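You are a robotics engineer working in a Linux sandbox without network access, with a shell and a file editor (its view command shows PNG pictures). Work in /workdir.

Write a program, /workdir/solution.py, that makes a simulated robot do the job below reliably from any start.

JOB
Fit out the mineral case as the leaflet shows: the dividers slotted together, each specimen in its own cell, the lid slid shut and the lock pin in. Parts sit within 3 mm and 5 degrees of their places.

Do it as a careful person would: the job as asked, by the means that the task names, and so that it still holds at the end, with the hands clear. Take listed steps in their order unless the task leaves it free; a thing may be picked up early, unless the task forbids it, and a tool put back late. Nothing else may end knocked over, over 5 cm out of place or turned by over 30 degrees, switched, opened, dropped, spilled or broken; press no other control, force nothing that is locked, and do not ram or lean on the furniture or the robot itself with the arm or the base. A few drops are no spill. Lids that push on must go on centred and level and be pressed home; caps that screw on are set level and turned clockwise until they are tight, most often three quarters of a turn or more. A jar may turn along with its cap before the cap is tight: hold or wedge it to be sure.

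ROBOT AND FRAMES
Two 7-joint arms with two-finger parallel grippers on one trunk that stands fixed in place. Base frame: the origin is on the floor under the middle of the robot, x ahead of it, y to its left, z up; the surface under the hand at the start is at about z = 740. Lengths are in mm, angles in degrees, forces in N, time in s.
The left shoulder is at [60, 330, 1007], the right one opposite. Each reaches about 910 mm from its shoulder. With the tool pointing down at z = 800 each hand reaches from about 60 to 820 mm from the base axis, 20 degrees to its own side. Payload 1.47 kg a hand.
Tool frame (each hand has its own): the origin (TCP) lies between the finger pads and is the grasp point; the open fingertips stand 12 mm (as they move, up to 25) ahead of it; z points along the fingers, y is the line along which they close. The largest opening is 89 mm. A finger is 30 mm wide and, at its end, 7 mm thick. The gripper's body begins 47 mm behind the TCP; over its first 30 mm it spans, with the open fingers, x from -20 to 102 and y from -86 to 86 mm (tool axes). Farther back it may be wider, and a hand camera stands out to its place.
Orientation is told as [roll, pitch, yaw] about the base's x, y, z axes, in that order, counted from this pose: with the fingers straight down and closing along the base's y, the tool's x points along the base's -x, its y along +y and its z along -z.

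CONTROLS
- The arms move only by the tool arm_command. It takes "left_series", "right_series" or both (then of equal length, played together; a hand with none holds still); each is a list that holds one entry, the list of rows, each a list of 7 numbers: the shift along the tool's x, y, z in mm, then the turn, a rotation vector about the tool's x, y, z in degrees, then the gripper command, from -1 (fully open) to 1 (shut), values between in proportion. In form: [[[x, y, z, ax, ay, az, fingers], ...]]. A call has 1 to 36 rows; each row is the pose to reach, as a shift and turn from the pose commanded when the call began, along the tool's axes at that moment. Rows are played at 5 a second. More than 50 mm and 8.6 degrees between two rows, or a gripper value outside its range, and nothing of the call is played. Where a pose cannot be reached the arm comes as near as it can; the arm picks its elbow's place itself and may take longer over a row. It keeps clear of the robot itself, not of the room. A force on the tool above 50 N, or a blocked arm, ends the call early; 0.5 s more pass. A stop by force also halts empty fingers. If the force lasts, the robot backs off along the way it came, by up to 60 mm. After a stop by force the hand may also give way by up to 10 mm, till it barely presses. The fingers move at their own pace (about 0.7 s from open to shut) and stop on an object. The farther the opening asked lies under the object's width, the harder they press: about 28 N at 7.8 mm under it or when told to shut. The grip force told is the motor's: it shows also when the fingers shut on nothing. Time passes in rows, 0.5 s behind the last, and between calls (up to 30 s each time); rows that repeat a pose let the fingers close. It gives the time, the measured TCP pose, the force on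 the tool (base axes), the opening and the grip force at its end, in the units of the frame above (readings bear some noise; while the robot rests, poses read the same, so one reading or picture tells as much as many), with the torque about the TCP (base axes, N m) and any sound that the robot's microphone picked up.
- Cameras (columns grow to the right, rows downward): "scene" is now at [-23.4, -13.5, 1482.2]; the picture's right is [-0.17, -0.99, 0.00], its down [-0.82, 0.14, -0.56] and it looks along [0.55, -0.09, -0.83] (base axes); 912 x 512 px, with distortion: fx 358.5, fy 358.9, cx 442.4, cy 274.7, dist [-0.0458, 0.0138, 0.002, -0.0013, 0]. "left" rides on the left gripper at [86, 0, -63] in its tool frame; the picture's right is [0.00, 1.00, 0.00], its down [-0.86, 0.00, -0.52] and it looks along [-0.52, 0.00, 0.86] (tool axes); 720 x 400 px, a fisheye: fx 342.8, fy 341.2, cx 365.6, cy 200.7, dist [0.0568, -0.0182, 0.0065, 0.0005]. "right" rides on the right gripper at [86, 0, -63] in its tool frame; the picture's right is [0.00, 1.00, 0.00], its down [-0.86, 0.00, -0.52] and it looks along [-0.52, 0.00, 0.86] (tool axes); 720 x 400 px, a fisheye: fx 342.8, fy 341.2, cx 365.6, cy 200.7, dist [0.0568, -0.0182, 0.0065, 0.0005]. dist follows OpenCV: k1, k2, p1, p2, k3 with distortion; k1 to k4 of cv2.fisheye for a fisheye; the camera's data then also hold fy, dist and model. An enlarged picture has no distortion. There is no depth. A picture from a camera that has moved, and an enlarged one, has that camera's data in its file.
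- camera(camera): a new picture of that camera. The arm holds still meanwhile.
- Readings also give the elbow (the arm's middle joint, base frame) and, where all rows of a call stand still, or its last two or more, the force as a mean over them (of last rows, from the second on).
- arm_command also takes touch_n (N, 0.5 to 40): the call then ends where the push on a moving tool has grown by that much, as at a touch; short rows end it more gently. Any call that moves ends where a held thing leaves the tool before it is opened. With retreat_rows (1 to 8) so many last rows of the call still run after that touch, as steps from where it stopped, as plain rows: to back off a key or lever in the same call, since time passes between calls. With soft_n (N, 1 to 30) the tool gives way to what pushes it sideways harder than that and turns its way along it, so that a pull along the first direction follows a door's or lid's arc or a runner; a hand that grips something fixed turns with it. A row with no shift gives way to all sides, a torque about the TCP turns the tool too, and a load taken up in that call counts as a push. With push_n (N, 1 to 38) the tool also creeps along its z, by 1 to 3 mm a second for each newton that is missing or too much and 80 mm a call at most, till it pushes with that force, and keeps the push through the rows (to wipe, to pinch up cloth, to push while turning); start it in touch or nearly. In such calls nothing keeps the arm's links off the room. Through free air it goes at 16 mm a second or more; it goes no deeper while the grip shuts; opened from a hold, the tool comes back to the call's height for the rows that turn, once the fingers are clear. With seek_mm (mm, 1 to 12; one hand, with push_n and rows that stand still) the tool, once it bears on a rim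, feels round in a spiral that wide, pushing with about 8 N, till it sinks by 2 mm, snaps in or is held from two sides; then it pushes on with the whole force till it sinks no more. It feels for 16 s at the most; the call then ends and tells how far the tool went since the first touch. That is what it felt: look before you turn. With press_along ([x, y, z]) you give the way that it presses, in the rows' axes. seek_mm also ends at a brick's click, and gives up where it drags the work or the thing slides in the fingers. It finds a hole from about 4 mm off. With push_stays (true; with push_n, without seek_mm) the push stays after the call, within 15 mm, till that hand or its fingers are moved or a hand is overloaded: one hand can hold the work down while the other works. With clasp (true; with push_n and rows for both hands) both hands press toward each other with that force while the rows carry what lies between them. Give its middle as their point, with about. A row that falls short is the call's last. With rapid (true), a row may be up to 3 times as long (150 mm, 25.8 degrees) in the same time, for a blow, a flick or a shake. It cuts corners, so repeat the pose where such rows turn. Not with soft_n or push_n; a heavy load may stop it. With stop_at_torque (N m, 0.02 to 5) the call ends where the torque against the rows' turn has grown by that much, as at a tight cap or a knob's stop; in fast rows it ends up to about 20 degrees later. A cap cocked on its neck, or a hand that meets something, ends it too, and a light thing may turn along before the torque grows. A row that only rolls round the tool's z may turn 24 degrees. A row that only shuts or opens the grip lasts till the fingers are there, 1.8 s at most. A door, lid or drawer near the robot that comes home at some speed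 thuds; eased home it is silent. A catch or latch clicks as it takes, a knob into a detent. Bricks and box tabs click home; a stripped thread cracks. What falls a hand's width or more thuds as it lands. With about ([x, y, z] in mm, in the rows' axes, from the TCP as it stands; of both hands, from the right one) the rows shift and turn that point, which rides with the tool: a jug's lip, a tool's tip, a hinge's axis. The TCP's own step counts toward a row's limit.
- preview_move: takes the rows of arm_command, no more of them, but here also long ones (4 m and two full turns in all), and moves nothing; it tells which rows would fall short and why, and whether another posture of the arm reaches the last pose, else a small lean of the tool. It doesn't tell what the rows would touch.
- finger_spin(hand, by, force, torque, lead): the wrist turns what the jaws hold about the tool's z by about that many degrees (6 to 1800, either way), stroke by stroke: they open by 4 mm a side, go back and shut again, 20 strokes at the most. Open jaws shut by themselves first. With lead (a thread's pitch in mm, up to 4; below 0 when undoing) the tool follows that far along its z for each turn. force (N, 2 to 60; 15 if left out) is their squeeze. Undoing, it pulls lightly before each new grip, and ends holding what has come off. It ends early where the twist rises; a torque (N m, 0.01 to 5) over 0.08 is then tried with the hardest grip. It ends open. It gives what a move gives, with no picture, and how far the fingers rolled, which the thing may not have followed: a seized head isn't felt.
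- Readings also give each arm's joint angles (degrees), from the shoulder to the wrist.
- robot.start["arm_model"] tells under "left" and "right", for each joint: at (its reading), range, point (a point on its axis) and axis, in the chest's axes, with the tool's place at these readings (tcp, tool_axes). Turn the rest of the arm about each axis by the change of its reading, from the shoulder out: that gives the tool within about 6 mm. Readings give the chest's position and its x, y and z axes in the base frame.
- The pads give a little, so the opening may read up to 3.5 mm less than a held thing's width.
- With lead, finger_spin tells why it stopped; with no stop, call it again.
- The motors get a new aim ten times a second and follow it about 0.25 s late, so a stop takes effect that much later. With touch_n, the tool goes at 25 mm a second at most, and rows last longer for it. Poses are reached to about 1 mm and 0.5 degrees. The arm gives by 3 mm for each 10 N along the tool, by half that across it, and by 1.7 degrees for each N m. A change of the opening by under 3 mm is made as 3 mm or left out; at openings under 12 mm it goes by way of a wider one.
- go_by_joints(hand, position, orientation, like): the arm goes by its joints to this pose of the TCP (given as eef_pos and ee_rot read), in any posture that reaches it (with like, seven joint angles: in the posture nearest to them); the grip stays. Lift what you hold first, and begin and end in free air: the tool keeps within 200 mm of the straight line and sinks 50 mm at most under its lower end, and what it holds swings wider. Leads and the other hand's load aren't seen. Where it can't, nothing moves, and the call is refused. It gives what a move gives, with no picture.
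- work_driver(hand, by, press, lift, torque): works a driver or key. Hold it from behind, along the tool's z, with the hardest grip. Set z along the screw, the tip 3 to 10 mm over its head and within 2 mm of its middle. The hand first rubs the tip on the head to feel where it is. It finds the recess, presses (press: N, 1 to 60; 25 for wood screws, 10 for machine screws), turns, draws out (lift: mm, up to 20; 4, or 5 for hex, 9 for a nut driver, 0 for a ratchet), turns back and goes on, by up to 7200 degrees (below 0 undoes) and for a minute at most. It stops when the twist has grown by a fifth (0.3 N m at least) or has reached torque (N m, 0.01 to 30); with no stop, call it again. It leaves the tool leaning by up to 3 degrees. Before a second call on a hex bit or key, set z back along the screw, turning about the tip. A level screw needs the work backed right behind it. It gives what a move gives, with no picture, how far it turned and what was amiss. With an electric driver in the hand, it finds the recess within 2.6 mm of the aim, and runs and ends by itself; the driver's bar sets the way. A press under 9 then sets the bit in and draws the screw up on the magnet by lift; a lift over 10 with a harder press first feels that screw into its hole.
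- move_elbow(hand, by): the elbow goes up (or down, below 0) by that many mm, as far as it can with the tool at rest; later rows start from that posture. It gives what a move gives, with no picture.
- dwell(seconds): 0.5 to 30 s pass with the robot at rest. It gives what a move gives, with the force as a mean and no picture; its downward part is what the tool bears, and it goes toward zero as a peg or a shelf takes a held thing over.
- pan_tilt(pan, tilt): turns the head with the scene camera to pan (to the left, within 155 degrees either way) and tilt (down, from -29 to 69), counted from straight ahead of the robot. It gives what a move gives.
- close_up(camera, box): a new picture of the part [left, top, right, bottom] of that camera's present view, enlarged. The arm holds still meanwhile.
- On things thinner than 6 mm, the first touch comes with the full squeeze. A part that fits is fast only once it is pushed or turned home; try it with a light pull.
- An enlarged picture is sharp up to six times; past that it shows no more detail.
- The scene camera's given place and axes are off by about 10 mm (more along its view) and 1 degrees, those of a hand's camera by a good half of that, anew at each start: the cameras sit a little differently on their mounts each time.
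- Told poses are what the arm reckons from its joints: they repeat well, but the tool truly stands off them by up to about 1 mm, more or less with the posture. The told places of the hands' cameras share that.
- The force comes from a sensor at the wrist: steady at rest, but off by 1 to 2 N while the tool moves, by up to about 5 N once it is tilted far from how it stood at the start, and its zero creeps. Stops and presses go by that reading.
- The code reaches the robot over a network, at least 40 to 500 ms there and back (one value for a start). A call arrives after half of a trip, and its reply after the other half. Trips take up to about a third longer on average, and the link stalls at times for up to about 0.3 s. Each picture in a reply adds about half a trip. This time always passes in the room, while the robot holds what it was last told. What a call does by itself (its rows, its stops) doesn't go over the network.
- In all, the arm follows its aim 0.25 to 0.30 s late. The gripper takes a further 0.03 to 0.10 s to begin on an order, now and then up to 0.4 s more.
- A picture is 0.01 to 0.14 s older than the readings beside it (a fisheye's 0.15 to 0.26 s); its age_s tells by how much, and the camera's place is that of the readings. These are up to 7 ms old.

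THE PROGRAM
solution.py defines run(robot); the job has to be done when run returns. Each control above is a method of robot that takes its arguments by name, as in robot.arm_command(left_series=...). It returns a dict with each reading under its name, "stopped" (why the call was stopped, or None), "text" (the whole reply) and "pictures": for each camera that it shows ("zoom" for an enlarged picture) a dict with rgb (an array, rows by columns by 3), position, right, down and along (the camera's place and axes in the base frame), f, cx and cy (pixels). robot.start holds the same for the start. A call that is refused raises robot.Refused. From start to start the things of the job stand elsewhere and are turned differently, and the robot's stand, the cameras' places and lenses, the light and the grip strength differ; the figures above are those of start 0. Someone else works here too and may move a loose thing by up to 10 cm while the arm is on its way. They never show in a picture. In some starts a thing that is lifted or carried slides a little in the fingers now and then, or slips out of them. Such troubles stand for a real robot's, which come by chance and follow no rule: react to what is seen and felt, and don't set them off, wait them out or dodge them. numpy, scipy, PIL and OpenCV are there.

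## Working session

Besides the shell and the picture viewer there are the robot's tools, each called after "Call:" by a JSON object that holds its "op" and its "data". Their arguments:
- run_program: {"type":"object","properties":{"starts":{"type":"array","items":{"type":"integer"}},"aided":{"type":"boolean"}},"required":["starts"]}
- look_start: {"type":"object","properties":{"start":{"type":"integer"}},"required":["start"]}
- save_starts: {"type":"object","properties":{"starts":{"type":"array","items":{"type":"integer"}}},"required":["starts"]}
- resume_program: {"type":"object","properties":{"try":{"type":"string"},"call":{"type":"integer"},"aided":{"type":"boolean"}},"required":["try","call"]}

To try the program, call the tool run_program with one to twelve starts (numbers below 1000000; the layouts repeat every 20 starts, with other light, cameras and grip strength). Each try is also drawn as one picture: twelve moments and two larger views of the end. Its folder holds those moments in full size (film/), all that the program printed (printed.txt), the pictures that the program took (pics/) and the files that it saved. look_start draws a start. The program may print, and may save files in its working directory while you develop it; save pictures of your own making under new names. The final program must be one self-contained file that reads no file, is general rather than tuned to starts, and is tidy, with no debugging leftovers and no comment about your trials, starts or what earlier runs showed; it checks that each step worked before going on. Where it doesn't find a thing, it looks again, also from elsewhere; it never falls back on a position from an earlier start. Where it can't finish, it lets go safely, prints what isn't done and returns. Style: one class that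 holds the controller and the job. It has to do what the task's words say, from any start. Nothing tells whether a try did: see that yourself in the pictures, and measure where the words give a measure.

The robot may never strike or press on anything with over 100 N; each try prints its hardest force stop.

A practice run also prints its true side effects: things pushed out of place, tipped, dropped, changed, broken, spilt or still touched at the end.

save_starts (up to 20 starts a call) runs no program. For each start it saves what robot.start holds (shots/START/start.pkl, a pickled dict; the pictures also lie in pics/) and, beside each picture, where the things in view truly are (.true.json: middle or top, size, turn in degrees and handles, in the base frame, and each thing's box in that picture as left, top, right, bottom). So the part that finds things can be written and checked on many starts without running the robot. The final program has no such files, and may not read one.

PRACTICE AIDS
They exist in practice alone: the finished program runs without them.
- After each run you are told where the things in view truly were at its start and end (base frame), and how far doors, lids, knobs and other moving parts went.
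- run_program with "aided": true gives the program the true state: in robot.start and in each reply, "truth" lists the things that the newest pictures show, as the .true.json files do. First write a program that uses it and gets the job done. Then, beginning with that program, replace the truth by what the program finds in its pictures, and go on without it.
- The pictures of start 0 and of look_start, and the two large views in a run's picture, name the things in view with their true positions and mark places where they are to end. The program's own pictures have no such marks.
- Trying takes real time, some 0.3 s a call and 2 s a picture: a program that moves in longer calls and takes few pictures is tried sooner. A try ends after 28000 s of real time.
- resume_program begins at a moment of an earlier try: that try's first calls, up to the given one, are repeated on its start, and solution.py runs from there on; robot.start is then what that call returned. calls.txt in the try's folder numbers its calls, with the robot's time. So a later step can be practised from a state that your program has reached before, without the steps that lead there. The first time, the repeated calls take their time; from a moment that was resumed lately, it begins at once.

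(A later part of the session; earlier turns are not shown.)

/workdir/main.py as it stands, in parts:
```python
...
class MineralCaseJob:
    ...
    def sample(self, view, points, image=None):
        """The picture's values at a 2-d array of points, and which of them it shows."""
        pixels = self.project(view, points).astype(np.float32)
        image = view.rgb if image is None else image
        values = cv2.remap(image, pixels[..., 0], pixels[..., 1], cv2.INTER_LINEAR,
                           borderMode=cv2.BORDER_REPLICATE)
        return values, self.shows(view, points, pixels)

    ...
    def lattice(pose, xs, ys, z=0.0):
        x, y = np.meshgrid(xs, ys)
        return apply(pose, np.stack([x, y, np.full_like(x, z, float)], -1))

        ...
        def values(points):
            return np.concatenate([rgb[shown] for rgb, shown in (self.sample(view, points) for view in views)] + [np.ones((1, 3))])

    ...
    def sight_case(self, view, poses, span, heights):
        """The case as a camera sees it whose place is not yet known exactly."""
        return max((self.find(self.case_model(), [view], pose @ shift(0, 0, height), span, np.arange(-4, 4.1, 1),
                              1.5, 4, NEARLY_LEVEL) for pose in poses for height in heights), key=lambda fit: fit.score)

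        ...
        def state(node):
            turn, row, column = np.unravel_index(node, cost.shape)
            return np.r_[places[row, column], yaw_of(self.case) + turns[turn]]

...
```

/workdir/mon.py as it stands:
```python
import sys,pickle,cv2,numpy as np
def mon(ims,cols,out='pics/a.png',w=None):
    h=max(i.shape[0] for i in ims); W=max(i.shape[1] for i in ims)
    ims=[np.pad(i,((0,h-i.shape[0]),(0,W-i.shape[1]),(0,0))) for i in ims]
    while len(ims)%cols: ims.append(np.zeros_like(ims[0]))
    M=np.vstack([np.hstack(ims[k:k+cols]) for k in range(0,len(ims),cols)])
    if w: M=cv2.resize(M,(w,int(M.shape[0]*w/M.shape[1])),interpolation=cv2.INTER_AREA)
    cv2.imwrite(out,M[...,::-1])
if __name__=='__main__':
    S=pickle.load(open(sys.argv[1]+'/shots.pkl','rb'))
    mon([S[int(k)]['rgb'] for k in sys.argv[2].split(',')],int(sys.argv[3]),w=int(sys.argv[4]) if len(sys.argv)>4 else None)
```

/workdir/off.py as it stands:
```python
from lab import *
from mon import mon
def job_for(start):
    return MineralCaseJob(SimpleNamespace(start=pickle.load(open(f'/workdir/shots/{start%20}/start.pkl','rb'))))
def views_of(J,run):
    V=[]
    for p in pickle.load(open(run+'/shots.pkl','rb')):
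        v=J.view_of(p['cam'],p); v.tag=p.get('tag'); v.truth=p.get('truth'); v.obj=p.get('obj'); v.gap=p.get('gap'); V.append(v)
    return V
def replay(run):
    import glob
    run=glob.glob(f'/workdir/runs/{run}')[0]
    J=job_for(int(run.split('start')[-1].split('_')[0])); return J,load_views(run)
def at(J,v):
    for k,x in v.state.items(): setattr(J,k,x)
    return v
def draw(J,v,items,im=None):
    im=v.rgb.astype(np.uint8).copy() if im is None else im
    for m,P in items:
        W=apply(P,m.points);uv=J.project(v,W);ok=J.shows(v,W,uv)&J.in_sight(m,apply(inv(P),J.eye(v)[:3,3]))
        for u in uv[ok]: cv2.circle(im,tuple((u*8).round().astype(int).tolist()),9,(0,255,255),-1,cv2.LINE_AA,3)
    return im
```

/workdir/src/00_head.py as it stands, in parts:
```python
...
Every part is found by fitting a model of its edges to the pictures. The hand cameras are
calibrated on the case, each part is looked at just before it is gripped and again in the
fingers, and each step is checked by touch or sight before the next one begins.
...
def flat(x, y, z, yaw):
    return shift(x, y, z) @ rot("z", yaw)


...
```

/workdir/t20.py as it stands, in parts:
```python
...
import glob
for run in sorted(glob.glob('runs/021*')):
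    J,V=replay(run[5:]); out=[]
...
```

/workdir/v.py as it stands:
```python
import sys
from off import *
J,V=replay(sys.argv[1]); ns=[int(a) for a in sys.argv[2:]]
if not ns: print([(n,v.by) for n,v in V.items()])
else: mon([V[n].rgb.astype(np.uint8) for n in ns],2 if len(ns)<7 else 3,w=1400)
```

Call:
{"op": "run_program", "data": {"starts": [22,27,30,29,36,37,38,39], "aided": true}}

```text
start 22: the program ran to its end; ended at 1075 s after 606 calls; force stops 0; side effects: none; picture: runs/022_start22/film.png
truly, at the start (base frame, mm): mineral case middle [574.0, -147.0, 765.0], turned -8.0 degrees; short divider middle [438.0, -431.0, 757.0], turned -88.0 degrees; short divider middle [468.0, -430.0, 757.0], turned -88.0 degrees; short divider middle [498.0, -429.0, 757.0], turned -88.0 degrees; long divider middle [528.0, -428.0, 757.0], turned -88.0 degrees; long divider middle [558.0, -427.0, 757.0], turned -88.0 degrees; pyrite specimen middle [599.0, 356.0, 755.0], turned 179.0 degrees; malachite specimen middle [592.0, 83.0, 755.0], turned -162.0 degrees; quartz specimen middle [638.0, 5.0, 755.0], turned -91.0 degrees; garnet specimen middle [423.0, 360.0, 753.0], turned 27.0 degrees; lapis specimen middle [611.0, 233.0, 754.0], turned -24.0 degrees; calcite specimen middle [635.0, 162.0, 753.0], turned -89.0 degrees; obsidian specimen middle [739.0, 335.0, 755.0], turned -160.0 degrees; sulphur specimen middle [691.0, 69.0, 755.0], turned -179.0 degrees; amethyst specimen middle [494.0, 126.0, 755.0], turned 95.0 degrees; galena specimen middle [509.0, 367.0, 754.0], turned 151.0 degrees
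truly, at the end (base frame, mm): mineral case middle [594.0, -145.0, 765.0], turned 99.0 degrees; short divider middle [587.0, -95.0, 757.0], turned -172.0 degrees; short divider middle [603.0, -202.0, 757.0], turned -171.0 degrees; short divider middle [595.0, -148.0, 757.0], turned -172.0 degrees; long divider middle [622.0, -145.0, 757.0], turned 99.0 degrees; long divider middle [568.0, -153.0, 757.0], turned 99.0 degrees; pyrite specimen middle [554.0, -235.0, 762.0], turned 98.0 degrees; malachite specimen middle [546.0, -182.0, 762.0], turned 99.0 degrees; quartz specimen middle [539.0, -128.0, 762.0], turned 98.0 degrees; garnet specimen middle [531.0, -76.0, 760.0], turned 99.0 degrees; lapis specimen middle [608.0, -228.0, 761.0], turned 99.0 degrees; calcite specimen middle [600.0, -175.0, 760.0], turned 98.0 degrees; obsidian specimen middle [591.0, -121.0, 762.0], turned 98.0 degrees; sulphur specimen middle [585.0, -67.0, 762.0], turned 99.0 degrees; amethyst specimen middle [660.0, -220.0, 762.0], turned 99.0 degrees; galena specimen middle [653.0, -166.0, 761.0], turned 98.0 degrees
place_specimen('amazonite',): the fingers missed it.
The case is fitted out and locked.

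start 27: the program ran to its end; ended at 1107 s after 623 calls; force stops 0; side effects: none; picture: runs/022_start27/film.png
truly, at the start (base frame, mm): mineral case middle [545.0, -262.0, 765.0], turned -27.0 degrees; short divider middle [395.0, -527.0, 757.0], turned -94.0 degrees; short divider middle [425.0, -529.0, 757.0], turned -94.0 degrees; short divider middle [455.0, -531.0, 757.0], turned -94.0 degrees; long divider middle [484.0, -533.0, 757.0], turned -94.0 degrees; long divider middle [514.0, -536.0, 757.0], turned -94.0 degrees; pyrite specimen middle [616.0, 162.0, 755.0], turned -6.0 degrees; malachite specimen middle [436.0, 286.0, 755.0], turned 89.0 degrees; quartz specimen middle [601.0, 86.0, 755.0], turned 129.0 degrees; garnet specimen middle [520.0, 278.0, 753.0], turned 59.0 degrees; lapis specimen middle [493.0, 22.0, 754.0], turned -28.0 degrees; calcite specimen middle [638.0, 3.0, 753.0], turned -68.0 degrees; obsidian specimen middle [375.0, 187.0, 755.0], turned 24.0 degrees; sulphur specimen middle [332.0, -205.0, 755.0], turned -8.0 degrees; amethyst specimen middle [469.0, 137.0, 755.0], turned 83.0 degrees; galena specimen middle [424.0, -56.0, 754.0], turned -103.0 degrees
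truly, at the end (base frame, mm): mineral case middle [498.0, -235.0, 765.0], turned -69.0 degrees; short divider middle [517.0, -282.0, 757.0], turned 22.0 degrees; short divider middle [477.0, -182.0, 757.0], turned 21.0 degrees; short divider middle [497.0, -233.0, 757.0], turned 22.0 degrees; long divider middle [472.0, -242.0, 757.0], turned -68.0 degrees; long divider middle [522.0, -222.0, 757.0], turned -68.0 degrees; pyrite specimen middle [517.0, -137.0, 762.0], turned -69.0 degrees; malachite specimen middle [537.0, -188.0, 762.0], turned -68.0 degrees; quartz specimen middle [557.0, -239.0, 762.0], turned -68.0 degrees; garnet specimen middle [578.0, -287.0, 760.0], turned -69.0 degrees; lapis specimen middle [468.0, -157.0, 761.0], turned -68.0 degrees; calcite specimen middle [487.0, -208.0, 760.0], turned -69.0 degrees; obsidian specimen middle [508.0, -258.0, 762.0], turned -68.0 degrees; sulphur specimen middle [528.0, -309.0, 762.0], turned -69.0 degrees; amethyst specimen middle [417.0, -177.0, 762.0], turned -69.0 degrees; galena specimen middle [437.0, -227.0, 761.0], turned -69.0 degrees
place_specimen('malachite',): it was lost on the way.
place_specimen('galena',): it does not go into its cell.
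It could not be put back: its place on the table is taken.
The case is fitted out and locked.

start 30: the program ran to its end; ended at 1246 s after 615 calls; force stops 0; side effects: none; picture: runs/022_start30/film.png
truly, at the start (base frame, mm): mineral case middle [697.0, -207.0, 765.0], turned 112.0 degrees; short divider middle [448.0, -505.0, 757.0], turned -104.0 degrees; short divider middle [477.0, -512.0, 757.0], turned -104.0 degrees; short divider middle [506.0, -519.0, 757.0], turned -104.0 degrees; long divider middle [535.0, -526.0, 757.0], turned -104.0 degrees; long divider middle [564.0, -534.0, 757.0], turned -104.0 degrees; pyrite specimen middle [509.0, 291.0, 755.0], turned -67.0 degrees; malachite specimen middle [741.0, 134.0, 755.0], turned 60.0 degrees; quartz specimen middle [412.0, 208.0, 755.0], turned 59.0 degrees; garnet specimen middle [426.0, -224.0, 753.0], turned -74.0 degrees; lapis specimen middle [499.0, 17.0, 754.0], turned -40.0 degrees; calcite specimen middle [727.0, 33.0, 753.0], turned -101.0 degrees; obsidian specimen middle [540.0, 124.0, 755.0], turned -93.0 degrees; sulphur specimen middle [702.0, 252.0, 755.0], turned -23.0 degrees; amethyst specimen middle [669.0, 159.0, 755.0], turned 87.0 degrees; galena specimen middle [518.0, -169.0, 754.0], turned 91.0 degrees
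truly, at the end (base frame, mm): mineral case middle [656.0, -207.0, 765.0], turned 111.0 degrees; short divider middle [639.0, -159.0, 757.0], turned 21.0 degrees; short divider middle [658.0, -210.0, 757.0], turned 21.0 degrees; short divider middle [677.0, -261.0, 757.0], turned 21.0 degrees; long divider middle [683.0, -200.0, 757.0], turned -69.0 degrees; long divider middle [633.0, -219.0, 757.0], turned -69.0 degrees; pyrite specimen middle [636.0, -305.0, 762.0], turned 111.0 degrees; malachite specimen middle [617.0, -254.0, 762.0], turned 111.0 degrees; quartz specimen middle [598.0, -204.0, 762.0], turned 111.0 degrees; garnet specimen middle [579.0, -153.0, 760.0], turned 111.0 degrees; lapis specimen middle [687.0, -286.0, 761.0], turned 111.0 degrees; calcite specimen middle [668.0, -235.0, 760.0], turned 111.0 degrees; obsidian specimen middle [648.0, -184.0, 762.0], turned 111.0 degrees; sulphur specimen middle [629.0, -134.0, 762.0], turned 110.0 degrees; amethyst specimen middle [737.0, -267.0, 762.0], turned 111.0 degrees; galena specimen middle [718.0, -215.0, 761.0], turned 110.0 degrees
The case is fitted out and locked.

start 29: the program ran to its end; ended at 895 s after 540 calls; force stops 0; side effects: none; picture: runs/022_start29/film.png
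truly, at the start (base frame, mm): mineral case middle [469.0, -219.0, 765.0], turned -90.0 degrees; short divider middle [264.0, -481.0, 757.0], turned -91.0 degrees; short divider middle [294.0, -481.0, 757.0], turned -91.0 degrees; short divider middle [324.0, -482.0, 757.0], turned -91.0 degrees; long divider middle [354.0, -483.0, 757.0], turned -91.0 degrees; long divider middle [384.0, -483.0, 757.0], turned -91.0 degrees; pyrite specimen middle [313.0, -40.0, 755.0], turned 166.0 degrees; malachite specimen middle [619.0, 146.0, 755.0], turned -45.0 degrees; quartz specimen middle [278.0, 44.0, 755.0], turned 107.0 degrees; garnet specimen middle [313.0, -181.0, 753.0], turned -137.0 degrees; lapis specimen middle [277.0, -296.0, 754.0], turned -73.0 degrees; calcite specimen middle [534.0, 96.0, 753.0], turned -57.0 degrees; obsidian specimen middle [421.0, -46.0, 755.0], turned 57.0 degrees; sulphur specimen middle [545.0, 315.0, 755.0], turned -4.0 degrees; amethyst specimen middle [629.0, 275.0, 755.0], turned 56.0 degrees; galena specimen middle [609.0, -140.0, 754.0], turned -175.0 degrees
truly, at the end (base frame, mm): mineral case middle [471.0, -218.0, 765.0], turned -90.0 degrees; short divider middle [471.0, -269.0, 757.0], turned 0.0 degrees; short divider middle [471.0, -161.0, 757.0], turned 0.0 degrees; short divider middle [471.0, -215.0, 757.0], turned 0.0 degrees; long divider middle [444.0, -215.0, 757.0], turned 90.0 degrees; long divider middle [498.0, -215.0, 757.0], turned 90.0 degrees; pyrite specimen middle [525.0, -133.0, 762.0], turned -90.0 degrees; malachite specimen middle [524.0, -189.0, 762.0], turned -90.0 degrees; quartz specimen middle [525.0, -242.0, 762.0], turned -90.0 degrees; garnet specimen middle [525.0, -296.0, 760.0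], turned -90.0 degrees; lapis specimen middle [471.0, -134.0, 761.0], turned -90.0 degrees; calcite specimen middle [472.0, -189.0, 760.0], turned -90.0 degrees; obsidian specimen middle [471.0, -242.0, 762.0], turned -90.0 degrees; sulphur specimen middle [471.0, -297.0, 762.0], turned -90.0 degrees; amethyst specimen middle [417.0, -135.0, 762.0], turned -90.0 degrees; galena specimen middle [417.0, -188.0, 761.0], turned -90.0 degrees
place_specimen('obsidian',): the fingers missed it.
The case is fitted out and locked.

start 36: the program ran to its end; ended at 1069 s after 612 calls; force stops 0; side effects: none; picture: runs/022_start36/film.png
truly, at the start (base frame, mm): mineral case middle [544.0, -114.0, 765.0], turned -179.0 degrees; short divider middle [429.0, -333.0, 757.0], turned -91.0 degrees; short divider middle [459.0, -334.0, 757.0], turned -91.0 degrees; short divider middle [489.0, -334.0, 757.0], turned -91.0 degrees; long divider middle [519.0, -335.0, 757.0], turned -91.0 degrees; long divider middle [549.0, -335.0, 757.0], turned -91.0 degrees; pyrite specimen middle [455.0, 482.0, 755.0], turned -43.0 degrees; malachite specimen middle [725.0, -35.0, 755.0], turned -27.0 degrees; quartz specimen middle [661.0, 374.0, 755.0], turned 156.0 degrees; garnet specimen middle [741.0, 375.0, 753.0], turned -128.0 degrees; lapis specimen middle [484.0, 392.0, 754.0], turned -37.0 degrees; calcite specimen middle [712.0, 197.0, 753.0], turned -62.0 degrees; obsidian specimen middle [636.0, 133.0, 755.0], turned -180.0 degrees; sulphur specimen middle [509.0, 164.0, 755.0], turned -46.0 degrees; amethyst specimen middle [746.0, 462.0, 755.0], turned -44.0 degrees; galena specimen middle [469.0, 292.0, 754.0], turned -140.0 degrees
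truly, at the end (base frame, mm): mineral case middle [582.0, 98.0, 765.0], turned -109.0 degrees; short divider middle [565.0, 50.0, 757.0], turned -19.0 degrees; short divider middle [601.0, 152.0, 757.0], turned -19.0 degrees; short divider middle [583.0, 102.0, 757.0], turned -19.0 degrees; long divider middle [557.0, 111.0, 757.0], turned -109.0 degrees; long divider middle [609.0, 92.0, 757.0], turned -109.0 degrees; pyrite specimen middle [661.0, 160.0, 762.0], turned -110.0 degrees; malachite specimen middle [643.0, 108.0, 762.0], turned -110.0 degrees; quartz specimen middle [625.0, 58.0, 762.0], turned -110.0 degrees; garnet specimen middle [607.0, 6.0, 760.0], turned -110.0 degrees; lapis specimen middle [609.0, 178.0, 761.0], turned -110.0 degrees; calcite specimen middle [592.0, 127.0, 760.0], turned -110.0 degrees; obsidian specimen middle [574.0, 77.0, 762.0], turned -110.0 degrees; sulphur specimen middle [556.0, 25.0, 762.0], turned -110.0 degrees; amethyst specimen middle [559.0, 196.0, 762.0], turned -110.0 degrees; galena specimen middle [541.0, 144.0, 761.0], turned -110.0 degrees
place_specimen('lapis',): the fingers missed it.
The case is fitted out and locked.

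start 37: the program ran to its end; ended at 1053 s after 516 calls; force stops 0; side effects: none; picture: runs/022_start37/film.png
truly, at the start (base frame, mm): mineral case middle [493.0, -201.0, 765.0], turned -95.0 degrees; short divider middle [326.0, -496.0, 757.0], turned -87.0 degrees; short divider middle [356.0, -494.0, 757.0], turned -87.0 degrees; short divider middle [386.0, -492.0, 757.0], turned -87.0 degrees; long divider middle [416.0, -491.0, 757.0], turned -87.0 degrees; long divider middle [446.0, -489.0, 757.0], turned -87.0 degrees; pyrite specimen middle [563.0, 322.0, 755.0], turned 120.0 degrees; malachite specimen middle [350.0, -18.0, 755.0], turned 135.0 degrees; quartz specimen middle [548.0, 127.0, 755.0], turned -64.0 degrees; garnet specimen middle [448.0, 6.0, 753.0], turned 157.0 degrees; lapis specimen middle [367.0, 216.0, 754.0], turned -133.0 degrees; calcite specimen middle [569.0, 48.0, 753.0], turned -86.0 degrees; obsidian specimen middle [472.0, 280.0, 755.0], turned -110.0 degrees; sulphur specimen middle [670.0, 118.0, 755.0], turned -155.0 degrees; amethyst specimen middle [647.0, -182.0, 755.0], turned 76.0 degrees; galena specimen middle [431.0, 90.0, 754.0], turned -145.0 degrees
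truly, at the end (base frame, mm): mineral case middle [490.0, -201.0, 765.0], turned -95.0 degrees; short divider middle [486.0, -251.0, 757.0], turned -5.0 degrees; short divider middle [495.0, -144.0, 757.0], turned -5.0 degrees; short divider middle [490.0, -198.0, 757.0], turned -5.0 degrees; long divider middle [463.0, -195.0, 757.0], turned 85.0 degrees; long divider middle [517.0, -200.0, 757.0], turned 85.0 degrees; pyrite specimen middle [552.0, -123.0, 762.0], turned -95.0 degrees; malachite specimen middle [547.0, -175.0, 762.0], turned -95.0 degrees; quartz specimen middle [541.0, -229.0, 762.0], turned -95.0 degrees; garnet specimen middle [536.0, -282.0, 760.0], turned -96.0 degrees; lapis specimen middle [497.0, -117.0, 761.0], turned -95.0 degrees; calcite specimen middle [493.0, -171.0, 760.0], turned -96.0 degrees; obsidian specimen middle [488.0, -225.0, 762.0], turned -96.0 degrees; sulphur specimen middle [483.0, -279.0, 762.0], turned -95.0 degrees; amethyst specimen middle [444.0, -112.0, 762.0], turned -95.0 degrees; galena specimen middle [439.0, -166.0, 761.0], turned -95.0 degrees
place_specimen('garnet',): the fingers missed it.
The case is fitted out and locked.

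start 38: the program ran to its end; ended at 1191 s after 630 calls; force stops 0; side effects: none; picture: runs/022_start38/film.png
truly, at the start (base frame, mm): mineral case middle [529.0, -209.0, 765.0], turned -85.0 degrees; short divider middle [352.0, -523.0, 757.0], turned -88.0 degrees; short divider middle [382.0, -522.0, 757.0], turned -88.0 degrees; short divider middle [412.0, -521.0, 757.0], turned -88.0 degrees; long divider middle [442.0, -520.0, 757.0], turned -88.0 degrees; long divider middle [472.0, -519.0, 757.0], turned -88.0 degrees; pyrite specimen middle [625.0, 301.0, 755.0], turned -36.0 degrees; malachite specimen middle [322.0, 86.0, 755.0], turned 161.0 degrees; quartz specimen middle [404.0, 152.0, 755.0], turned 79.0 degrees; garnet specimen middle [334.0, -292.0, 753.0], turned 126.0 degrees; lapis specimen middle [374.0, -207.0, 754.0], turned -123.0 degrees; calcite specimen middle [474.0, 79.0, 753.0], turned -105.0 degrees; obsidian specimen middle [472.0, 301.0, 755.0], turned -13.0 degrees; sulphur specimen middle [587.0, -29.0, 755.0], turned 107.0 degrees; amethyst specimen middle [491.0, -8.0, 755.0], turned -111.0 degrees; galena specimen middle [479.0, 219.0, 754.0], turned 28.0 degrees
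truly, at the end (base frame, mm): mineral case middle [526.0, -209.0, 765.0], turned -85.0 degrees; short divider middle [521.0, -152.0, 757.0], turned 5.0 degrees; short divider middle [530.0, -260.0, 757.0], turned 5.0 degrees; short divider middle [526.0, -206.0, 757.0], turned 5.0 degrees; long divider middle [553.0, -204.0, 757.0], turned 95.0 degrees; long divider middle [499.0, -208.0, 757.0], turned 95.0 degrees; pyrite specimen middle [480.0, -291.0, 762.0], turned 95.0 degrees; malachite specimen middle [474.0, -237.0, 762.0], turned 95.0 degrees; quartz specimen middle [470.0, -183.0, 762.0], turned 96.0 degrees; garnet specimen middle [465.0, -130.0, 760.0], turned 95.0 degrees; lapis specimen middle [533.0, -287.0, 761.0], turned 94.0 degrees; calcite specimen middle [527.0, -232.0, 760.0], turned 95.0 degrees; obsidian specimen middle [524.0, -180.0, 762.0], turned 95.0 degrees; sulphur specimen middle [519.0, -124.0, 762.0], turned 94.0 degrees; amethyst specimen middle [588.0, -282.0, 762.0], turned 95.0 degrees; galena specimen middle [583.0, -227.0, 761.0], turned 95.0 degrees
place_specimen('pyrite',): the fingers missed it.
slide_lid(): the lid does not run in its grooves.
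It could not be put back: it was lost on the way.
slide_lid(): the lid does not run in its grooves.
slide_lid(): the lid does not run in its grooves.
It could not be put back: it was lost on the way.
slide_lid(): the lid does not run in its grooves.
slide_lid(): the lid does not run in its grooves.
Not done: the lid, the pin

start 39: the program ran to its end; ended at 773 s after 443 calls; force stops 0; side effects: none; picture: runs/022_start39/film.png
truly, at the start (base frame, mm): mineral case middle [364.0, -158.0, 765.0], turned -179.0 degrees; short divider middle [292.0, -377.0, 757.0], turned -92.0 degrees; short divider middle [321.0, -378.0, 757.0], turned -92.0 degrees; short divider middle [351.0, -379.0, 757.0], turned -92.0 degrees; long divider middle [381.0, -380.0, 757.0], turned -92.0 degrees; long divider middle [411.0, -381.0, 757.0], turned -92.0 degrees; pyrite specimen middle [465.0, 319.0, 755.0], turned -101.0 degrees; malachite specimen middle [442.0, 232.0, 755.0], turned 40.0 degrees; quartz specimen middle [320.0, 224.0, 755.0], turned -126.0 degrees; garnet specimen middle [518.0, -2.0, 753.0], turned -108.0 degrees; lapis specimen middle [615.0, -9.0, 754.0], turned 78.0 degrees; calcite specimen middle [420.0, 48.0, 753.0], turned -114.0 degrees; obsidian specimen middle [371.0, 415.0, 755.0], turned 64.0 degrees; sulphur specimen middle [345.0, 133.0, 755.0], turned 107.0 degrees; amethyst specimen middle [570.0, 342.0, 755.0], turned -147.0 degrees; galena specimen middle [336.0, 18.0, 754.0], turned 51.0 degrees
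truly, at the end (base frame, mm): mineral case middle [364.0, -158.0, 765.0], turned -179.0 degrees; short divider middle [389.0, -130.0, 757.0], turned 1.0 degrees; short divider middle [321.0, -377.0, 757.0], turned -93.0 degrees; short divider middle [351.0, -379.0, 757.0], turned -93.0 degrees; long divider middle [374.0, -225.0, 771.0], turned 2.0 degrees; long divider middle [368.0, -184.0, 757.0], turned 1.0 degrees; pyrite specimen middle [465.0, 319.0, 755.0], turned -101.0 degrees; malachite specimen middle [442.0, 232.0, 755.0], turned 40.0 degrees; quartz specimen middle [320.0, 224.0, 755.0], turned -126.0 degrees; garnet specimen middle [518.0, -2.0, 753.0], turned -108.0 degrees; lapis specimen middle [615.0, -9.0, 754.0], turned 78.0 degrees; calcite specimen middle [420.0, 48.0, 753.0], turned -114.0 degrees; obsidian specimen middle [371.0, 415.0, 755.0], turned 64.0 degrees; sulphur specimen middle [345.0, 133.0, 755.0], turned 107.0 degrees; amethyst specimen middle [570.0, 342.0, 755.0], turned -147.0 degrees; galena specimen middle [336.0, 18.0, 754.0], turned 51.0 degrees
seat_divider(1,): it was lost on the way.
seat_divider(1,): it was lost on the way.
seat_divider(1,): it is nowhere to be seen within reach.
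seat_divider(1,): it is nowhere to be seen within reach.
seat_divider(1,): it is nowhere to be seen within reach.
Not done: divider 2, divider 3, divider 4, divider 5, pyrite, malachite, quartz, garnet, lapis, calcite, obsidian, sulphur, amethyst, galena, rhodonite, amazonite, the lid, the pin
```

```bash
cd /workdir; ./sm 022 6; grep -h END runs/022_start38/log.txt; W=180 ./lg 022_start38 "slide_lid" 40
```

```text
## 022_start22 calls 517 slips 0
  place_specimen('amazonite',) 553    TROUBLE the fingers missed it
## 022_start27 calls 528 slips 1
  place_specimen('malachite',) 224    TROUBLE it was lost on the way
  place_specimen('galena',) 522    TROUBLE its place on the table is taken
## 022_start29 calls 456 slips 0
  place_specimen('obsidian',) 335    TROUBLE the fingers missed it
## 022_start30 calls 525 slips 0
## 022_start36 calls 525 slips 0
  place_specimen('lapis',) 339    TROUBLE the fingers missed it
## 022_start37 calls 435 slips 0
  place_specimen('garnet',) 260    TROUBLE the fingers missed it
## 022_start38 calls 537 slips 0
  place_specimen('pyrite',) 210    TROUBLE the fingers missed it
  slide_lid() 596    TROUBLE it was lost on the way
  slide_lid() 689    TROUBLE it was lost on the way
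## 022_start39 calls 368 slips 2
  seat_divider(1,) 145    TROUBLE it was lost on the way
  seat_divider(1,) 217    TROUBLE it was lost on the way
   END s [-57, 0, 17]; s [51, 0, 17]; s [-3, 0, 17]; l [-3, 27, 17]; l [-3, -27, 17]; pyr [162, -107, 15] -180; mal [54, -108, 15] -180; qua [-54, -108, 15] -179; gar [-162, -108, 13] -180; lap [163, 0, 14] 179; cal [53, -1, 13] -180; obs [-53, 1, 15] -180; sul [-163, 0, 15] 179; ame [163, 109, 15] -180; gal [53, 109, 14] -180
   ===== slide_lid () after call 447 real 872
#448 t823.1  right=12 -> [631.9, -625.6, 919.8] [-0.1, 0.1, -176.1] F[0.0, 0.0, 0.5]  gap 36.4  
#450 close_up right
   find inspect (623.7 -509.1 739.9 | yaw -85.83 tilt 0.0) moved [-3.4 -1.  -0.1  0.   0.   0.2] score 0.84/351
#451 t828.5  right=10 -> [523.9, -205.2, 950.3] [0.1, -0.2, -164.6] F[0.2, 0.2, 0.4]  gap 36.4  
#453 camera right
   find locate_case (525.6 -200.9 740.0 | yaw 94.93 tilt 0.0) moved [ 0.6 -0.3  0.   0.   0.  -0.1] score 0.62/564
#454 t834.6  right=10 -> [632.1, -622.6, 918.9] [-0.1, 0.2, -175.6] F[0.3, 0.2, 0.0]  gap 36.4  
#456 close_up right
   find inspect (623.6 -509.0 740.1 | yaw -85.82 tilt 0.0) moved [-0.1 -0.1  0.3  0.   0.   0. ] score 0.85/351
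#457 t839.0  right=5 -> [631.3, -625.0, 797.0] [-0.1, 0.2, -175.7] F[0.1, 0.1, 0.5]  gap 36.4  
#458 t841.3  right=7 touch_n=5.0 -> [632.2, -624.8, 771.8] [-0.1, 0.2, -175.6] F[0.1, 0.2, 0.7]  gap 36.4  
   feel grasp left 0.0
#459 t843.9  right=3 -> [632.2, -624.9, 772.0] [-0.1, 0.2, -176.1] F[0.6, 0.1, 0.7]  gap 16.0  
#460 t845.5  right=4 -> [631.6, -623.7, 796.6] [0.1, 0.2, -176.1] F[0.2, 0.2, -0.6]  gap 16.0  
#461 t849.2  right=15 -> [419.4, -331.0, 846.2] [-0.1, -0.1, -148.8] F[0.0, -0.3, -0.9]  gap 16.0  
#462 t852.8  right=14 -> [419.8, -331.0, 846.0] [0.1, 0.0, -39.8] F[-0.1, 0.1, -0.6]  gap 16.0  
#463 t857.4  right=18 -> [480.0, 160.6, 846.5] [1.7, -0.1, 9.8] F[0.3, 0.5, -0.1]  gap 16.0  
#465 camera right
   held lid [ 1.1 -0.9 -0.8 -0.   0.  -0. ]
#466 t862.2  right=8 touch_n=4.0 -> [479.3, 160.8, 824.2] [1.6, -0.1, 9.8] F[0.4, 0.2, -0.6]  gap 16.0  
   feel enter_lid left 0.0
#467 t864.0  right=5 touch_n=4.0 -> [479.6, 148.7, 823.5] [1.7, -0.1, 9.8] F[0.3, 0.3, -0.4]  gap 16.0  
   feel enter_lid left 0.0
#468 t865.4  right=3 touch_n=4.0 -> [472.6, 147.7, 824.0] [1.6, -0.1, 9.8] F[0.2, 0.1, -0.4]  gap 16.0  
   feel enter_lid left 0.0
#469 t867.4  right=8 touch_n=4.0 -> [483.6, 145.1, 824.7] [1.7, 0.2, 7.1] F[0.6, 2.3, -0.5] T[0.15, 0.05, -0.06] gap 16.0 STOP r7 dF as much as was asked; the commanded pose now li
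   feel enter_lid left 12.5
#470 t869.2  right=4 -> [493.6, 161.0, 812.6] [0.1, 0.0, 4.0] F[0.3, -0.5, -0.6]  gap 16.0  
#471 t876.2  right=31 -> [621.4, -627.2, 815.9] [0.1, 0.2, -176.5] F[0.1, 0.1, -0.4]  gap 16.0  
   TROUBLE it was lost on the way
#472 t878.2  right=3 -> [621.1, -627.3, 816.0] [0.1, 0.2, -176.5] F[0.2, 0.1, 0.7]  gap 24.4  
#473 t880.2  right=5 -> [620.9, -626.8, 875.8] [0.1, 0.2, -176.5] F[-0.1, 0.1, 0.9]  gap 24.4  
#474 t882.7  right=9 -> [400.5, -328.9, 1001.0] [0.1, -0.1, -179.9] F[0.2, 0.3, 1.0]  gap 24.4  
#475 t884.5 go_by_joints hand=right position=[250.0, -560.0, 1050.0] -> [249.8, -560.6, 1050.2] [0.1, 0.1, 179.7] F[0.3, 0.0, 0.9]  gap 24.4  
#476 close_up scene
#477 close_up scene
#478 close_up scene
#479 close_up scene
#480 close_up scene
```

```bash
cd /workdir; for s in 022_start38 022_start37 022_start29 021_start35 021_start34; do grep -E "^   (sight|camera)" runs/$s/log.txt | head -8 | sed -E 's/tilt [0-9.]*//; s/^ *//' | cut -c1-75 | tr '\n' '|'; echo; done; awk '/===== place_specimen \(.galena/{f=1} f' runs/022_start27/log.txt | head -52 | sed -E 's/ q\[[^]]*\]//; s/stopped in row ([0-9]+) \((left|right) hand\): /r\1 /; s/the force on the tool changed by.*/dF/' | grep -v close_up| cut -c1-150; python3 v.py 022_start38 15 18 21 24
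```

```text
sight (530.2 -205.9 739.7 | yaw -85.92 ) 0.77|sight (532.2 -205.1 739.4 | yaw -86.03 ) 0.80|sight (531.7 -210.4 739.4 | yaw -85.99 ) 0.79|sight (526.0 -205.6 740.0 | yaw -85.98 ) 0.85|sight (530.5 -205.5 739.7 | yaw -86.03 ) 0.65|camera right [ 0.97  0.41  0.96 -0.58  0.49 -0.98  0.02] (528.4 -208.5 740.|camera right [ 0.97  0.41  0.95 -0.58  0.49 -0.98  0.03] (528.4 -208.5 740.|sight (519.5 -199.8 725.4 | yaw 94.72 ) 0.68|
sight (480.1 -196.6 739.9 | yaw -94.67 ) 0.74|sight (479.3 -196.3 739.4 | yaw -94.74 ) 0.91|sight (495.3 -189.8 739.5 | yaw -94.66 ) 0.85|sight (484.1 -211.9 739.6 | yaw -94.67 ) 0.86|sight (480.8 -195.5 739.5 | yaw -94.66 ) 0.87|camera right [ 9.38 -4.25 -4.47  0.76 -0.16  0.26  0.03] (491.5 -201.8 740.|camera right [ 9.39 -4.24 -4.52  0.76 -0.16  0.25  0.06] (491.5 -201.8 740.|sight (487.8 -196.6 731.3 | yaw -95.04 ) 0.84|
sight (468.5 -217.6 736.7 | yaw -89.43 ) 0.90|sight (468.4 -217.8 736.5 | yaw -89.51 ) 0.94|sight (470.3 -217.6 736.8 | yaw -89.46 ) 0.90|sight (468.1 -219.4 737.1 | yaw -89.44 ) 0.89|sight (468.2 -217.5 737.0 | yaw -89.48 ) 0.93|camera right [ 2.08  0.38 -2.8  -0.17 -0.19  0.   -0.16] (469.3 -218.7 740.|camera right [ 2.09  0.39 -2.79 -0.16 -0.19 -0.   -0.17] (469.3 -218.7 740.|sight (468.2 -216.8 735.9 | yaw -89.95 ) 0.86|
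sight (451.1 -68.0 734.7 | yaw -88.04 ) 0.87|sight (450.6 -68.1 735.3 | yaw -88.13 ) 0.90|sight (452.4 -62.4 734.8 | yaw -88.09 ) 0.89|sight (456.9 -70.5 735.2 | yaw -88.08 ) 0.87|sight (451.3 -68.1 735.4 | yaw -88.10 ) 0.88|camera right [-0.57 -1.26 -6.58  0.06  0.18  0.39  0.02] (455.3 -66.0 740.0|camera right [-0.56 -1.24 -6.57  0.06  0.18  0.39  0.02] (455.3 -66.0 740.0|sight (460.3 -64.6 732.6 | yaw -88.37 ) 0.87|
sight (597.8 -199.8 735.7 | yaw -90.85 ) 0.81|sight (598.2 -199.7 736.3 | yaw -90.99 ) 0.82|sight (596.8 -210.2 735.9 | yaw -90.95 ) 0.79|sight (588.0 -197.5 736.2 | yaw -90.88 ) 0.89|sight (597.0 -200.2 736.0 | yaw -90.91 ) 0.73|camera right [ 1.27  5.47 -0.55 -0.69  0.41 -0.01  0.22] (591.1 -204.7 740.|camera right [ 1.26  5.47 -0.57 -0.69  0.42 -0.01  0.23] (591.1 -204.7 740.|sight (585.3 -200.9 729.2 | yaw -90.85 ) 0.86|
   ===== place_specimen ('galena',) after call 385 real 758
#386 t699.0  right=11 -> [428.8, -55.0, 842.4] [0.2, -0.3, -103.2] F[0.0, 1.1, 0.1]  gap 45.6  
   find inspect (424.3 -56.3 740.3 | yaw -103.30 tilt 0.0) moved [ 1.  -2.1  0.3  0.   0.  -0.1] score 1.00/130
#389 t701.9  right=2 -> [427.1, -57.7, 802.3] [-0.3, 0.1, -103.1] F[0.5, 0.7, 0.0]  gap 45.6  
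#390 t704.1  right=7 touch_n=5.0 -> [427.1, -57.7, 777.2] [-0.3, 0.1, -103.1] F[0.2, 0.5, 0.0]  gap 45.6  
   feel grasp left 0.0
#391 t705.6  right=3 -> [426.9, -57.7, 777.2] [-0.3, 0.1, -103.1] F[0.0, 0.9, 0.0]  gap 22.0  
#392 t707.0  right=3 -> [426.3, -57.4, 791.9] [-0.4, 0.1, -103.1] F[0.3, 0.7, -1.0]  gap 22.0  
   find pick_specimen (426.5 -56.7 755.2 | yaw -98.29 tilt 0.3) moved [0.1 0.4 0.4 0.  0.  4.9] score 1.00/74
#395 t712.0  right=13 -> [491.1, -296.7, 835.4] [-0.2, 0.1, -32.9] F[0.1, 0.3, -0.7]  gap 18.8  
   track refit_case (543.5 -261.1 740.4 | yaw -27.80 tilt 0.0) moved [-0.   0.1  0.4  0.   0.   0.1] score 0.73/262
   held moved [-3.5  0.1 -1.8 -0.  -0.  -2.7]
#398 t714.8  right=1 -> [495.6, -295.6, 834.4] [0.2, -0.2, -29.9] F[0.3, 0.8, -0.6]  gap 18.8  
#399 t716.8  right=6 touch_n=4.0 -> [495.5, -296.0, 816.1] [0.2, -0.3, -29.9] F[0.1, 0.5, 0.8]  gap 18.8 STOP r6 dF
   feel place_specimen left 5.9
#400 t718.2  right=11 touch_n=3.0 -> [495.6, -296.1, 816.1] [0.2, -0.3, -29.9] F[0.0, 0.7, 0.7]  gap 18.8 STOP r4 dF
   feel place_specimen left 15.8
#401 t719.8  right=4 -> [494.1, -296.0, 837.0] [-0.1, 0.4, -29.9] F[-0.1, 0.8, -0.2]  gap 18.8  
   track refit_case (543.3 -260.9 740.4 | yaw -27.80 tilt 0.0) moved [-0.3  0.1  0.4  0.   0.  -0. ] score 0.79/267
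   held moved [-0.5  0.   0.9  0.  -0.   0. ]
#404 t722.6  right=1 -> [495.3, -296.1, 833.2] [-0.1, 0.4, -29.9] F[0.2, 0.5, -0.4]  gap 18.8  
#405 t724.6  right=6 touch_n=4.0 -> [496.0, -296.0, 815.8] [0.1, 0.0, -29.9] F[-0.3, 0.9, 0.9]  gap 18.8 STOP r6 dF
   feel place_specimen left 6.6
#406 t725.9  right=11 touch_n=3.0 -> [496.2, -296.1, 815.8] [0.1, 0.0, -29.9] F[-0.3, 0.9, 1.3]  gap 18.8 STOP r3 dF
   feel place_specimen left 16.5
#407 t727.5  right=4 -> [493.8, -297.1, 836.4] [0.0, 0.3, -30.4] F[0.4, 0.7, -0.4]  gap 18.8  
   track refit_case (543.4 -261.0 740.4 | yaw -27.79 tilt 0.0) moved [ 0.1 -0.   0.4  0.   0.   0. ] score 0.76/262
   held moved [ 1.5  0.1 -2.1 -0.  -0.   0. ]
#410 t730.2  right=1 -> [494.0, -295.5, 836.0] [0.2, -0.1, -29.8] F[0.3, 0.4, -0.4]  gap 18.8  
#411 t732.3  right=6 touch_n=4.0 -> [493.5, -295.1, 815.7] [0.1, -0.1, -29.9] F[0.0, 0.9, 0.5]  gap 18.8 STOP r6 dF
   feel place_specimen left 4.3
#412 t733.7  right=10 touch_n=3.0 -> [493.5, -295.0, 815.7] [0.1, -0.1, -29.9] F[-0.2, 1.0, 0.7]  gap 18.8 STOP r3 dF
   feel place_specimen left 14.2
#413 t737.1  right=13 -> [426.2, -57.0, 820.9] [0.0, -0.2, -103.2] F[0.0, 0.6, -0.2]  gap 18.8  
#414 t740.1  right=10 touch_n=4.0 -> [426.8, -57.6, 789.4] [0.0, -0.1, -103.2] F[0.3, 0.3, -0.2]  gap 18.8 STOP r10 dF
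   feel set_down left 4.2
#415 t741.3  right=6 touch_n=3.0 -> [427.1, -57.6, 789.4] [0.0, -0.1, -103.2] F[0.4, 0.4, 0.6]  gap 18.8 STOP r2 dF
   feel set_down left 14.2
   TROUBLE its place on the table is taken
#416 t742.9  right=3 -> [426.3, -57.5, 789.4] [0.0, -0.1, -103.2] F[0.5, 0.4, 0.3]  gap 26.8  
#417 t744.6  right=5 -> [426.4, -57.8, 849.0] [0.0, -0.1, -103.2] F[0.2, 0.5, -0.3]  gap 26.8  
#418 t747.5  right=10 -> [399.4, -330.1, 1000.1] [0.1, -0.2, 179.8] F[0.7, 0.5, -0.1]  gap 26.8  
#419 t749.9 go_by_joints hand=right position=[250.0, -560.0, 1050.0] -> [251.2, -559.4, 1050.3] [-0.1, 0.0, -179.9] F[0.5, 0.6, 0.1]  gap 26.8  
```

View /workdir/pics/a.png

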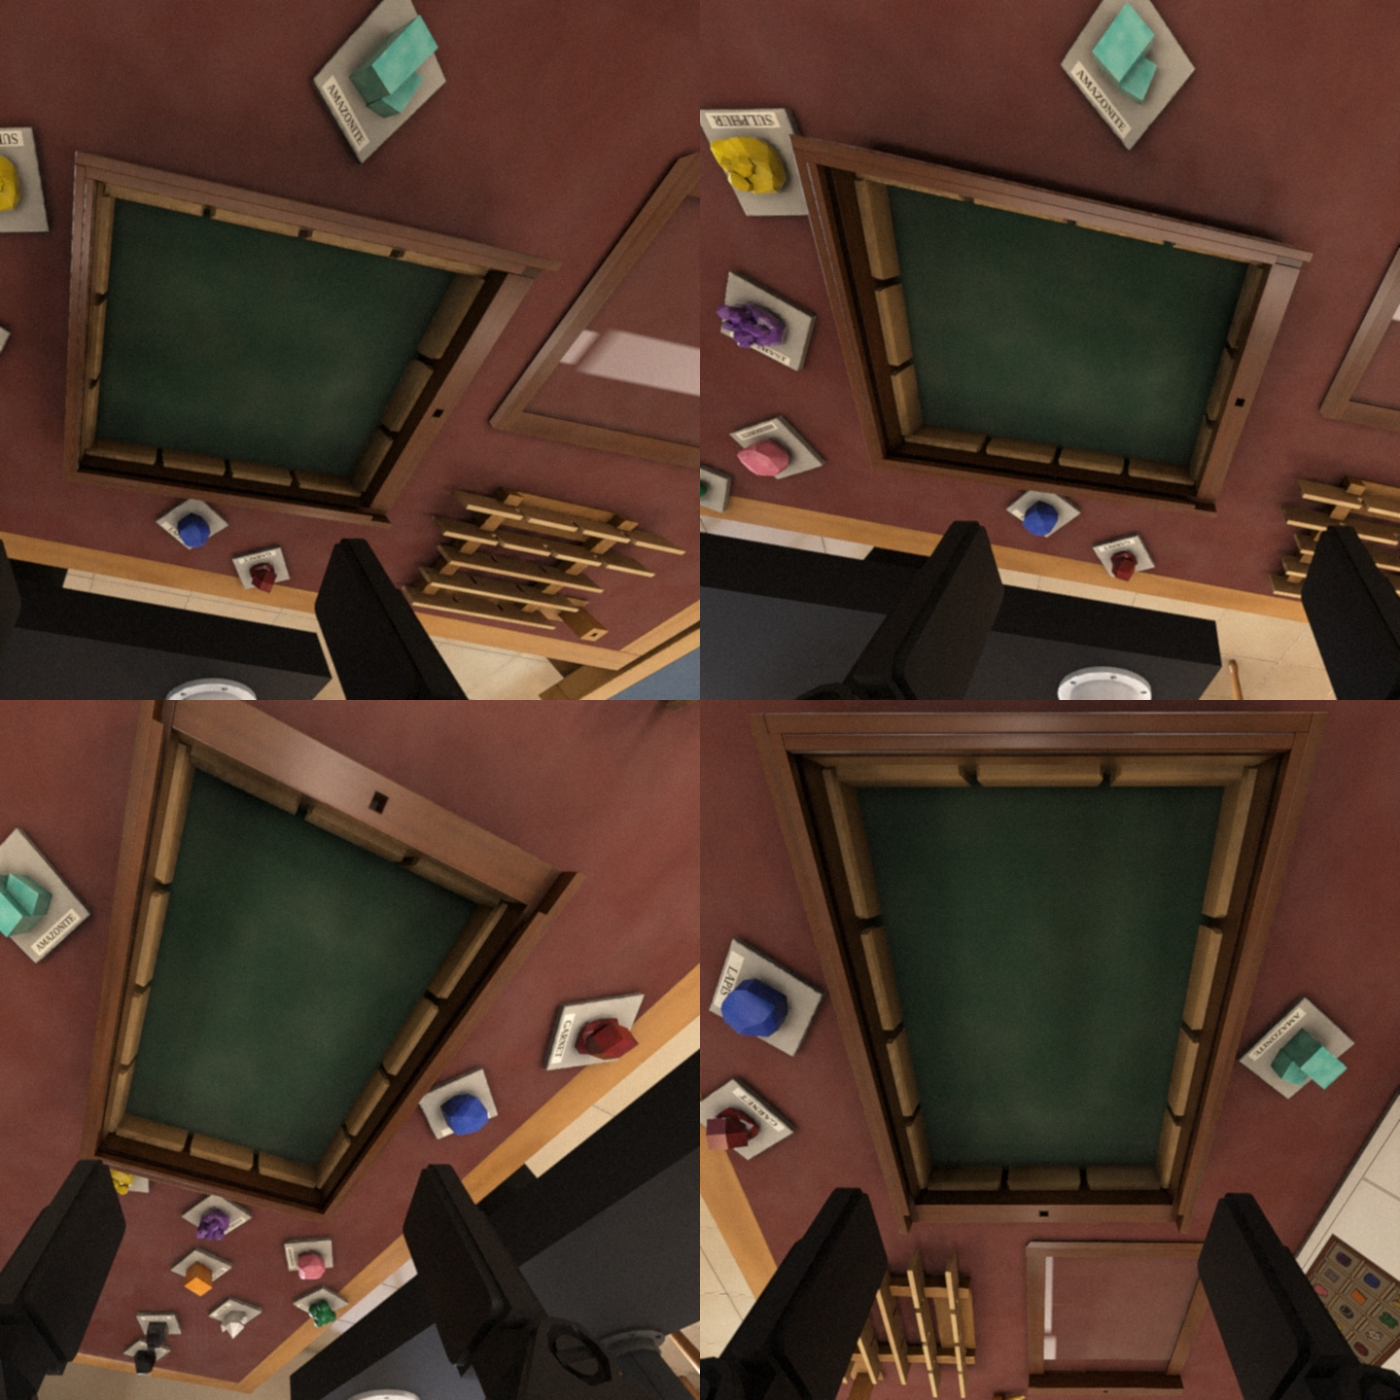

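```bash
cd /workdir; cat > t21.py <<'E'
from off import *
import glob
def hole(J,v,P):
    tone,shown=J.sample(v,J.lattice(P,HOLE_X+np.array([-1.5,0,1.5]),[-6.5,0.,6.5],LEDGE))
    g=tone.sum(-1)+10; return (g[1]/np.minimum(g[0],g[2])).min() if shown.all() else np.nan
for run in sorted(glob.glob('runs/022*')+glob.glob('runs/021*')):
    J,V=replay(run[5:]); vs=[v for v in V.values() if v.by=='calibrate']
    later=[v for v in V.values() if v.step and v.step[0]=='seat_divider']
    if not later: continue
    at(J,later[0]); c=[a for a in later[0].truth if 'case' in a['name']][0]
    C=flat(*c['centre'][:2],TABLE,c['yaw']); J.seated=[]; a=[];b=[]
    for v in vs[:10]:
        if norm((v.state['case']-C)[:2,3])>40: continue
        f=J.sight_case(v,[C],6.0,(0,)); g=J.sight_case(v,[C@rot('z',180)],12.0,(0,)); a.append(hole(J,v,f.pose)); b.append(hole(J,v,g.pose))
    print(run[5:],'true max %.2f'%np.nanmax(a+[0]),'flipped min %.2f'%np.nanmin(b+[9]),'hidden',np.isnan(a).sum(),np.isnan(b).sum(),len(a))
E
python3 t21.py; python3 v.py 022_start27 394 397 403 409
```

```text
021_start22 true max 0.54 flipped min 0.93 hidden 0 1 10
021_start24 true max 0.40 flipped min 0.91 hidden 1 1 10
021_start26 true max 0.21 flipped min 0.98 hidden 0 2 10
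021_start27 true max 0.53 flipped min 0.94 hidden 0 2 10
021_start29 true max 0.43 flipped min 0.91 hidden 0 0 10
021_start30 true max 0.28 flipped min 0.87 hidden 1 0 10
021_start31 true max 0.56 flipped min 0.93 hidden 0 0 10
021_start32 true max 0.18 flipped min 0.93 hidden 1 0 10
021_start33 true max 0.17 flipped min 0.93 hidden 1 0 10
021_start34 true max 0.16 flipped min 0.94 hidden 0 2 10
021_start35 true max 0.46 flipped min 0.86 hidden 1 2 10
021_start36 true max 0.28 flipped min 0.98 hidden 0 0 10
022_start22 true max 0.56 flipped min 0.94 hidden 0 1 10
022_start27 true max 0.55 flipped min 0.87 hidden 0 2 10
022_start29 true max 0.40 flipped min 0.93 hidden 0 0 10
022_start30 true max 0.26 flipped min 0.90 hidden 1 0 10
022_start36 true max 0.23 flipped min 0.96 hidden 0 0 10
022_start37 true max 0.43 flipped min 0.90 hidden 0 1 10
022_start38 true max 0.18 flipped min 0.94 hidden 0 1 10
022_start39 true max 0.21 flipped min 0.92 hidden 2 0 10
```

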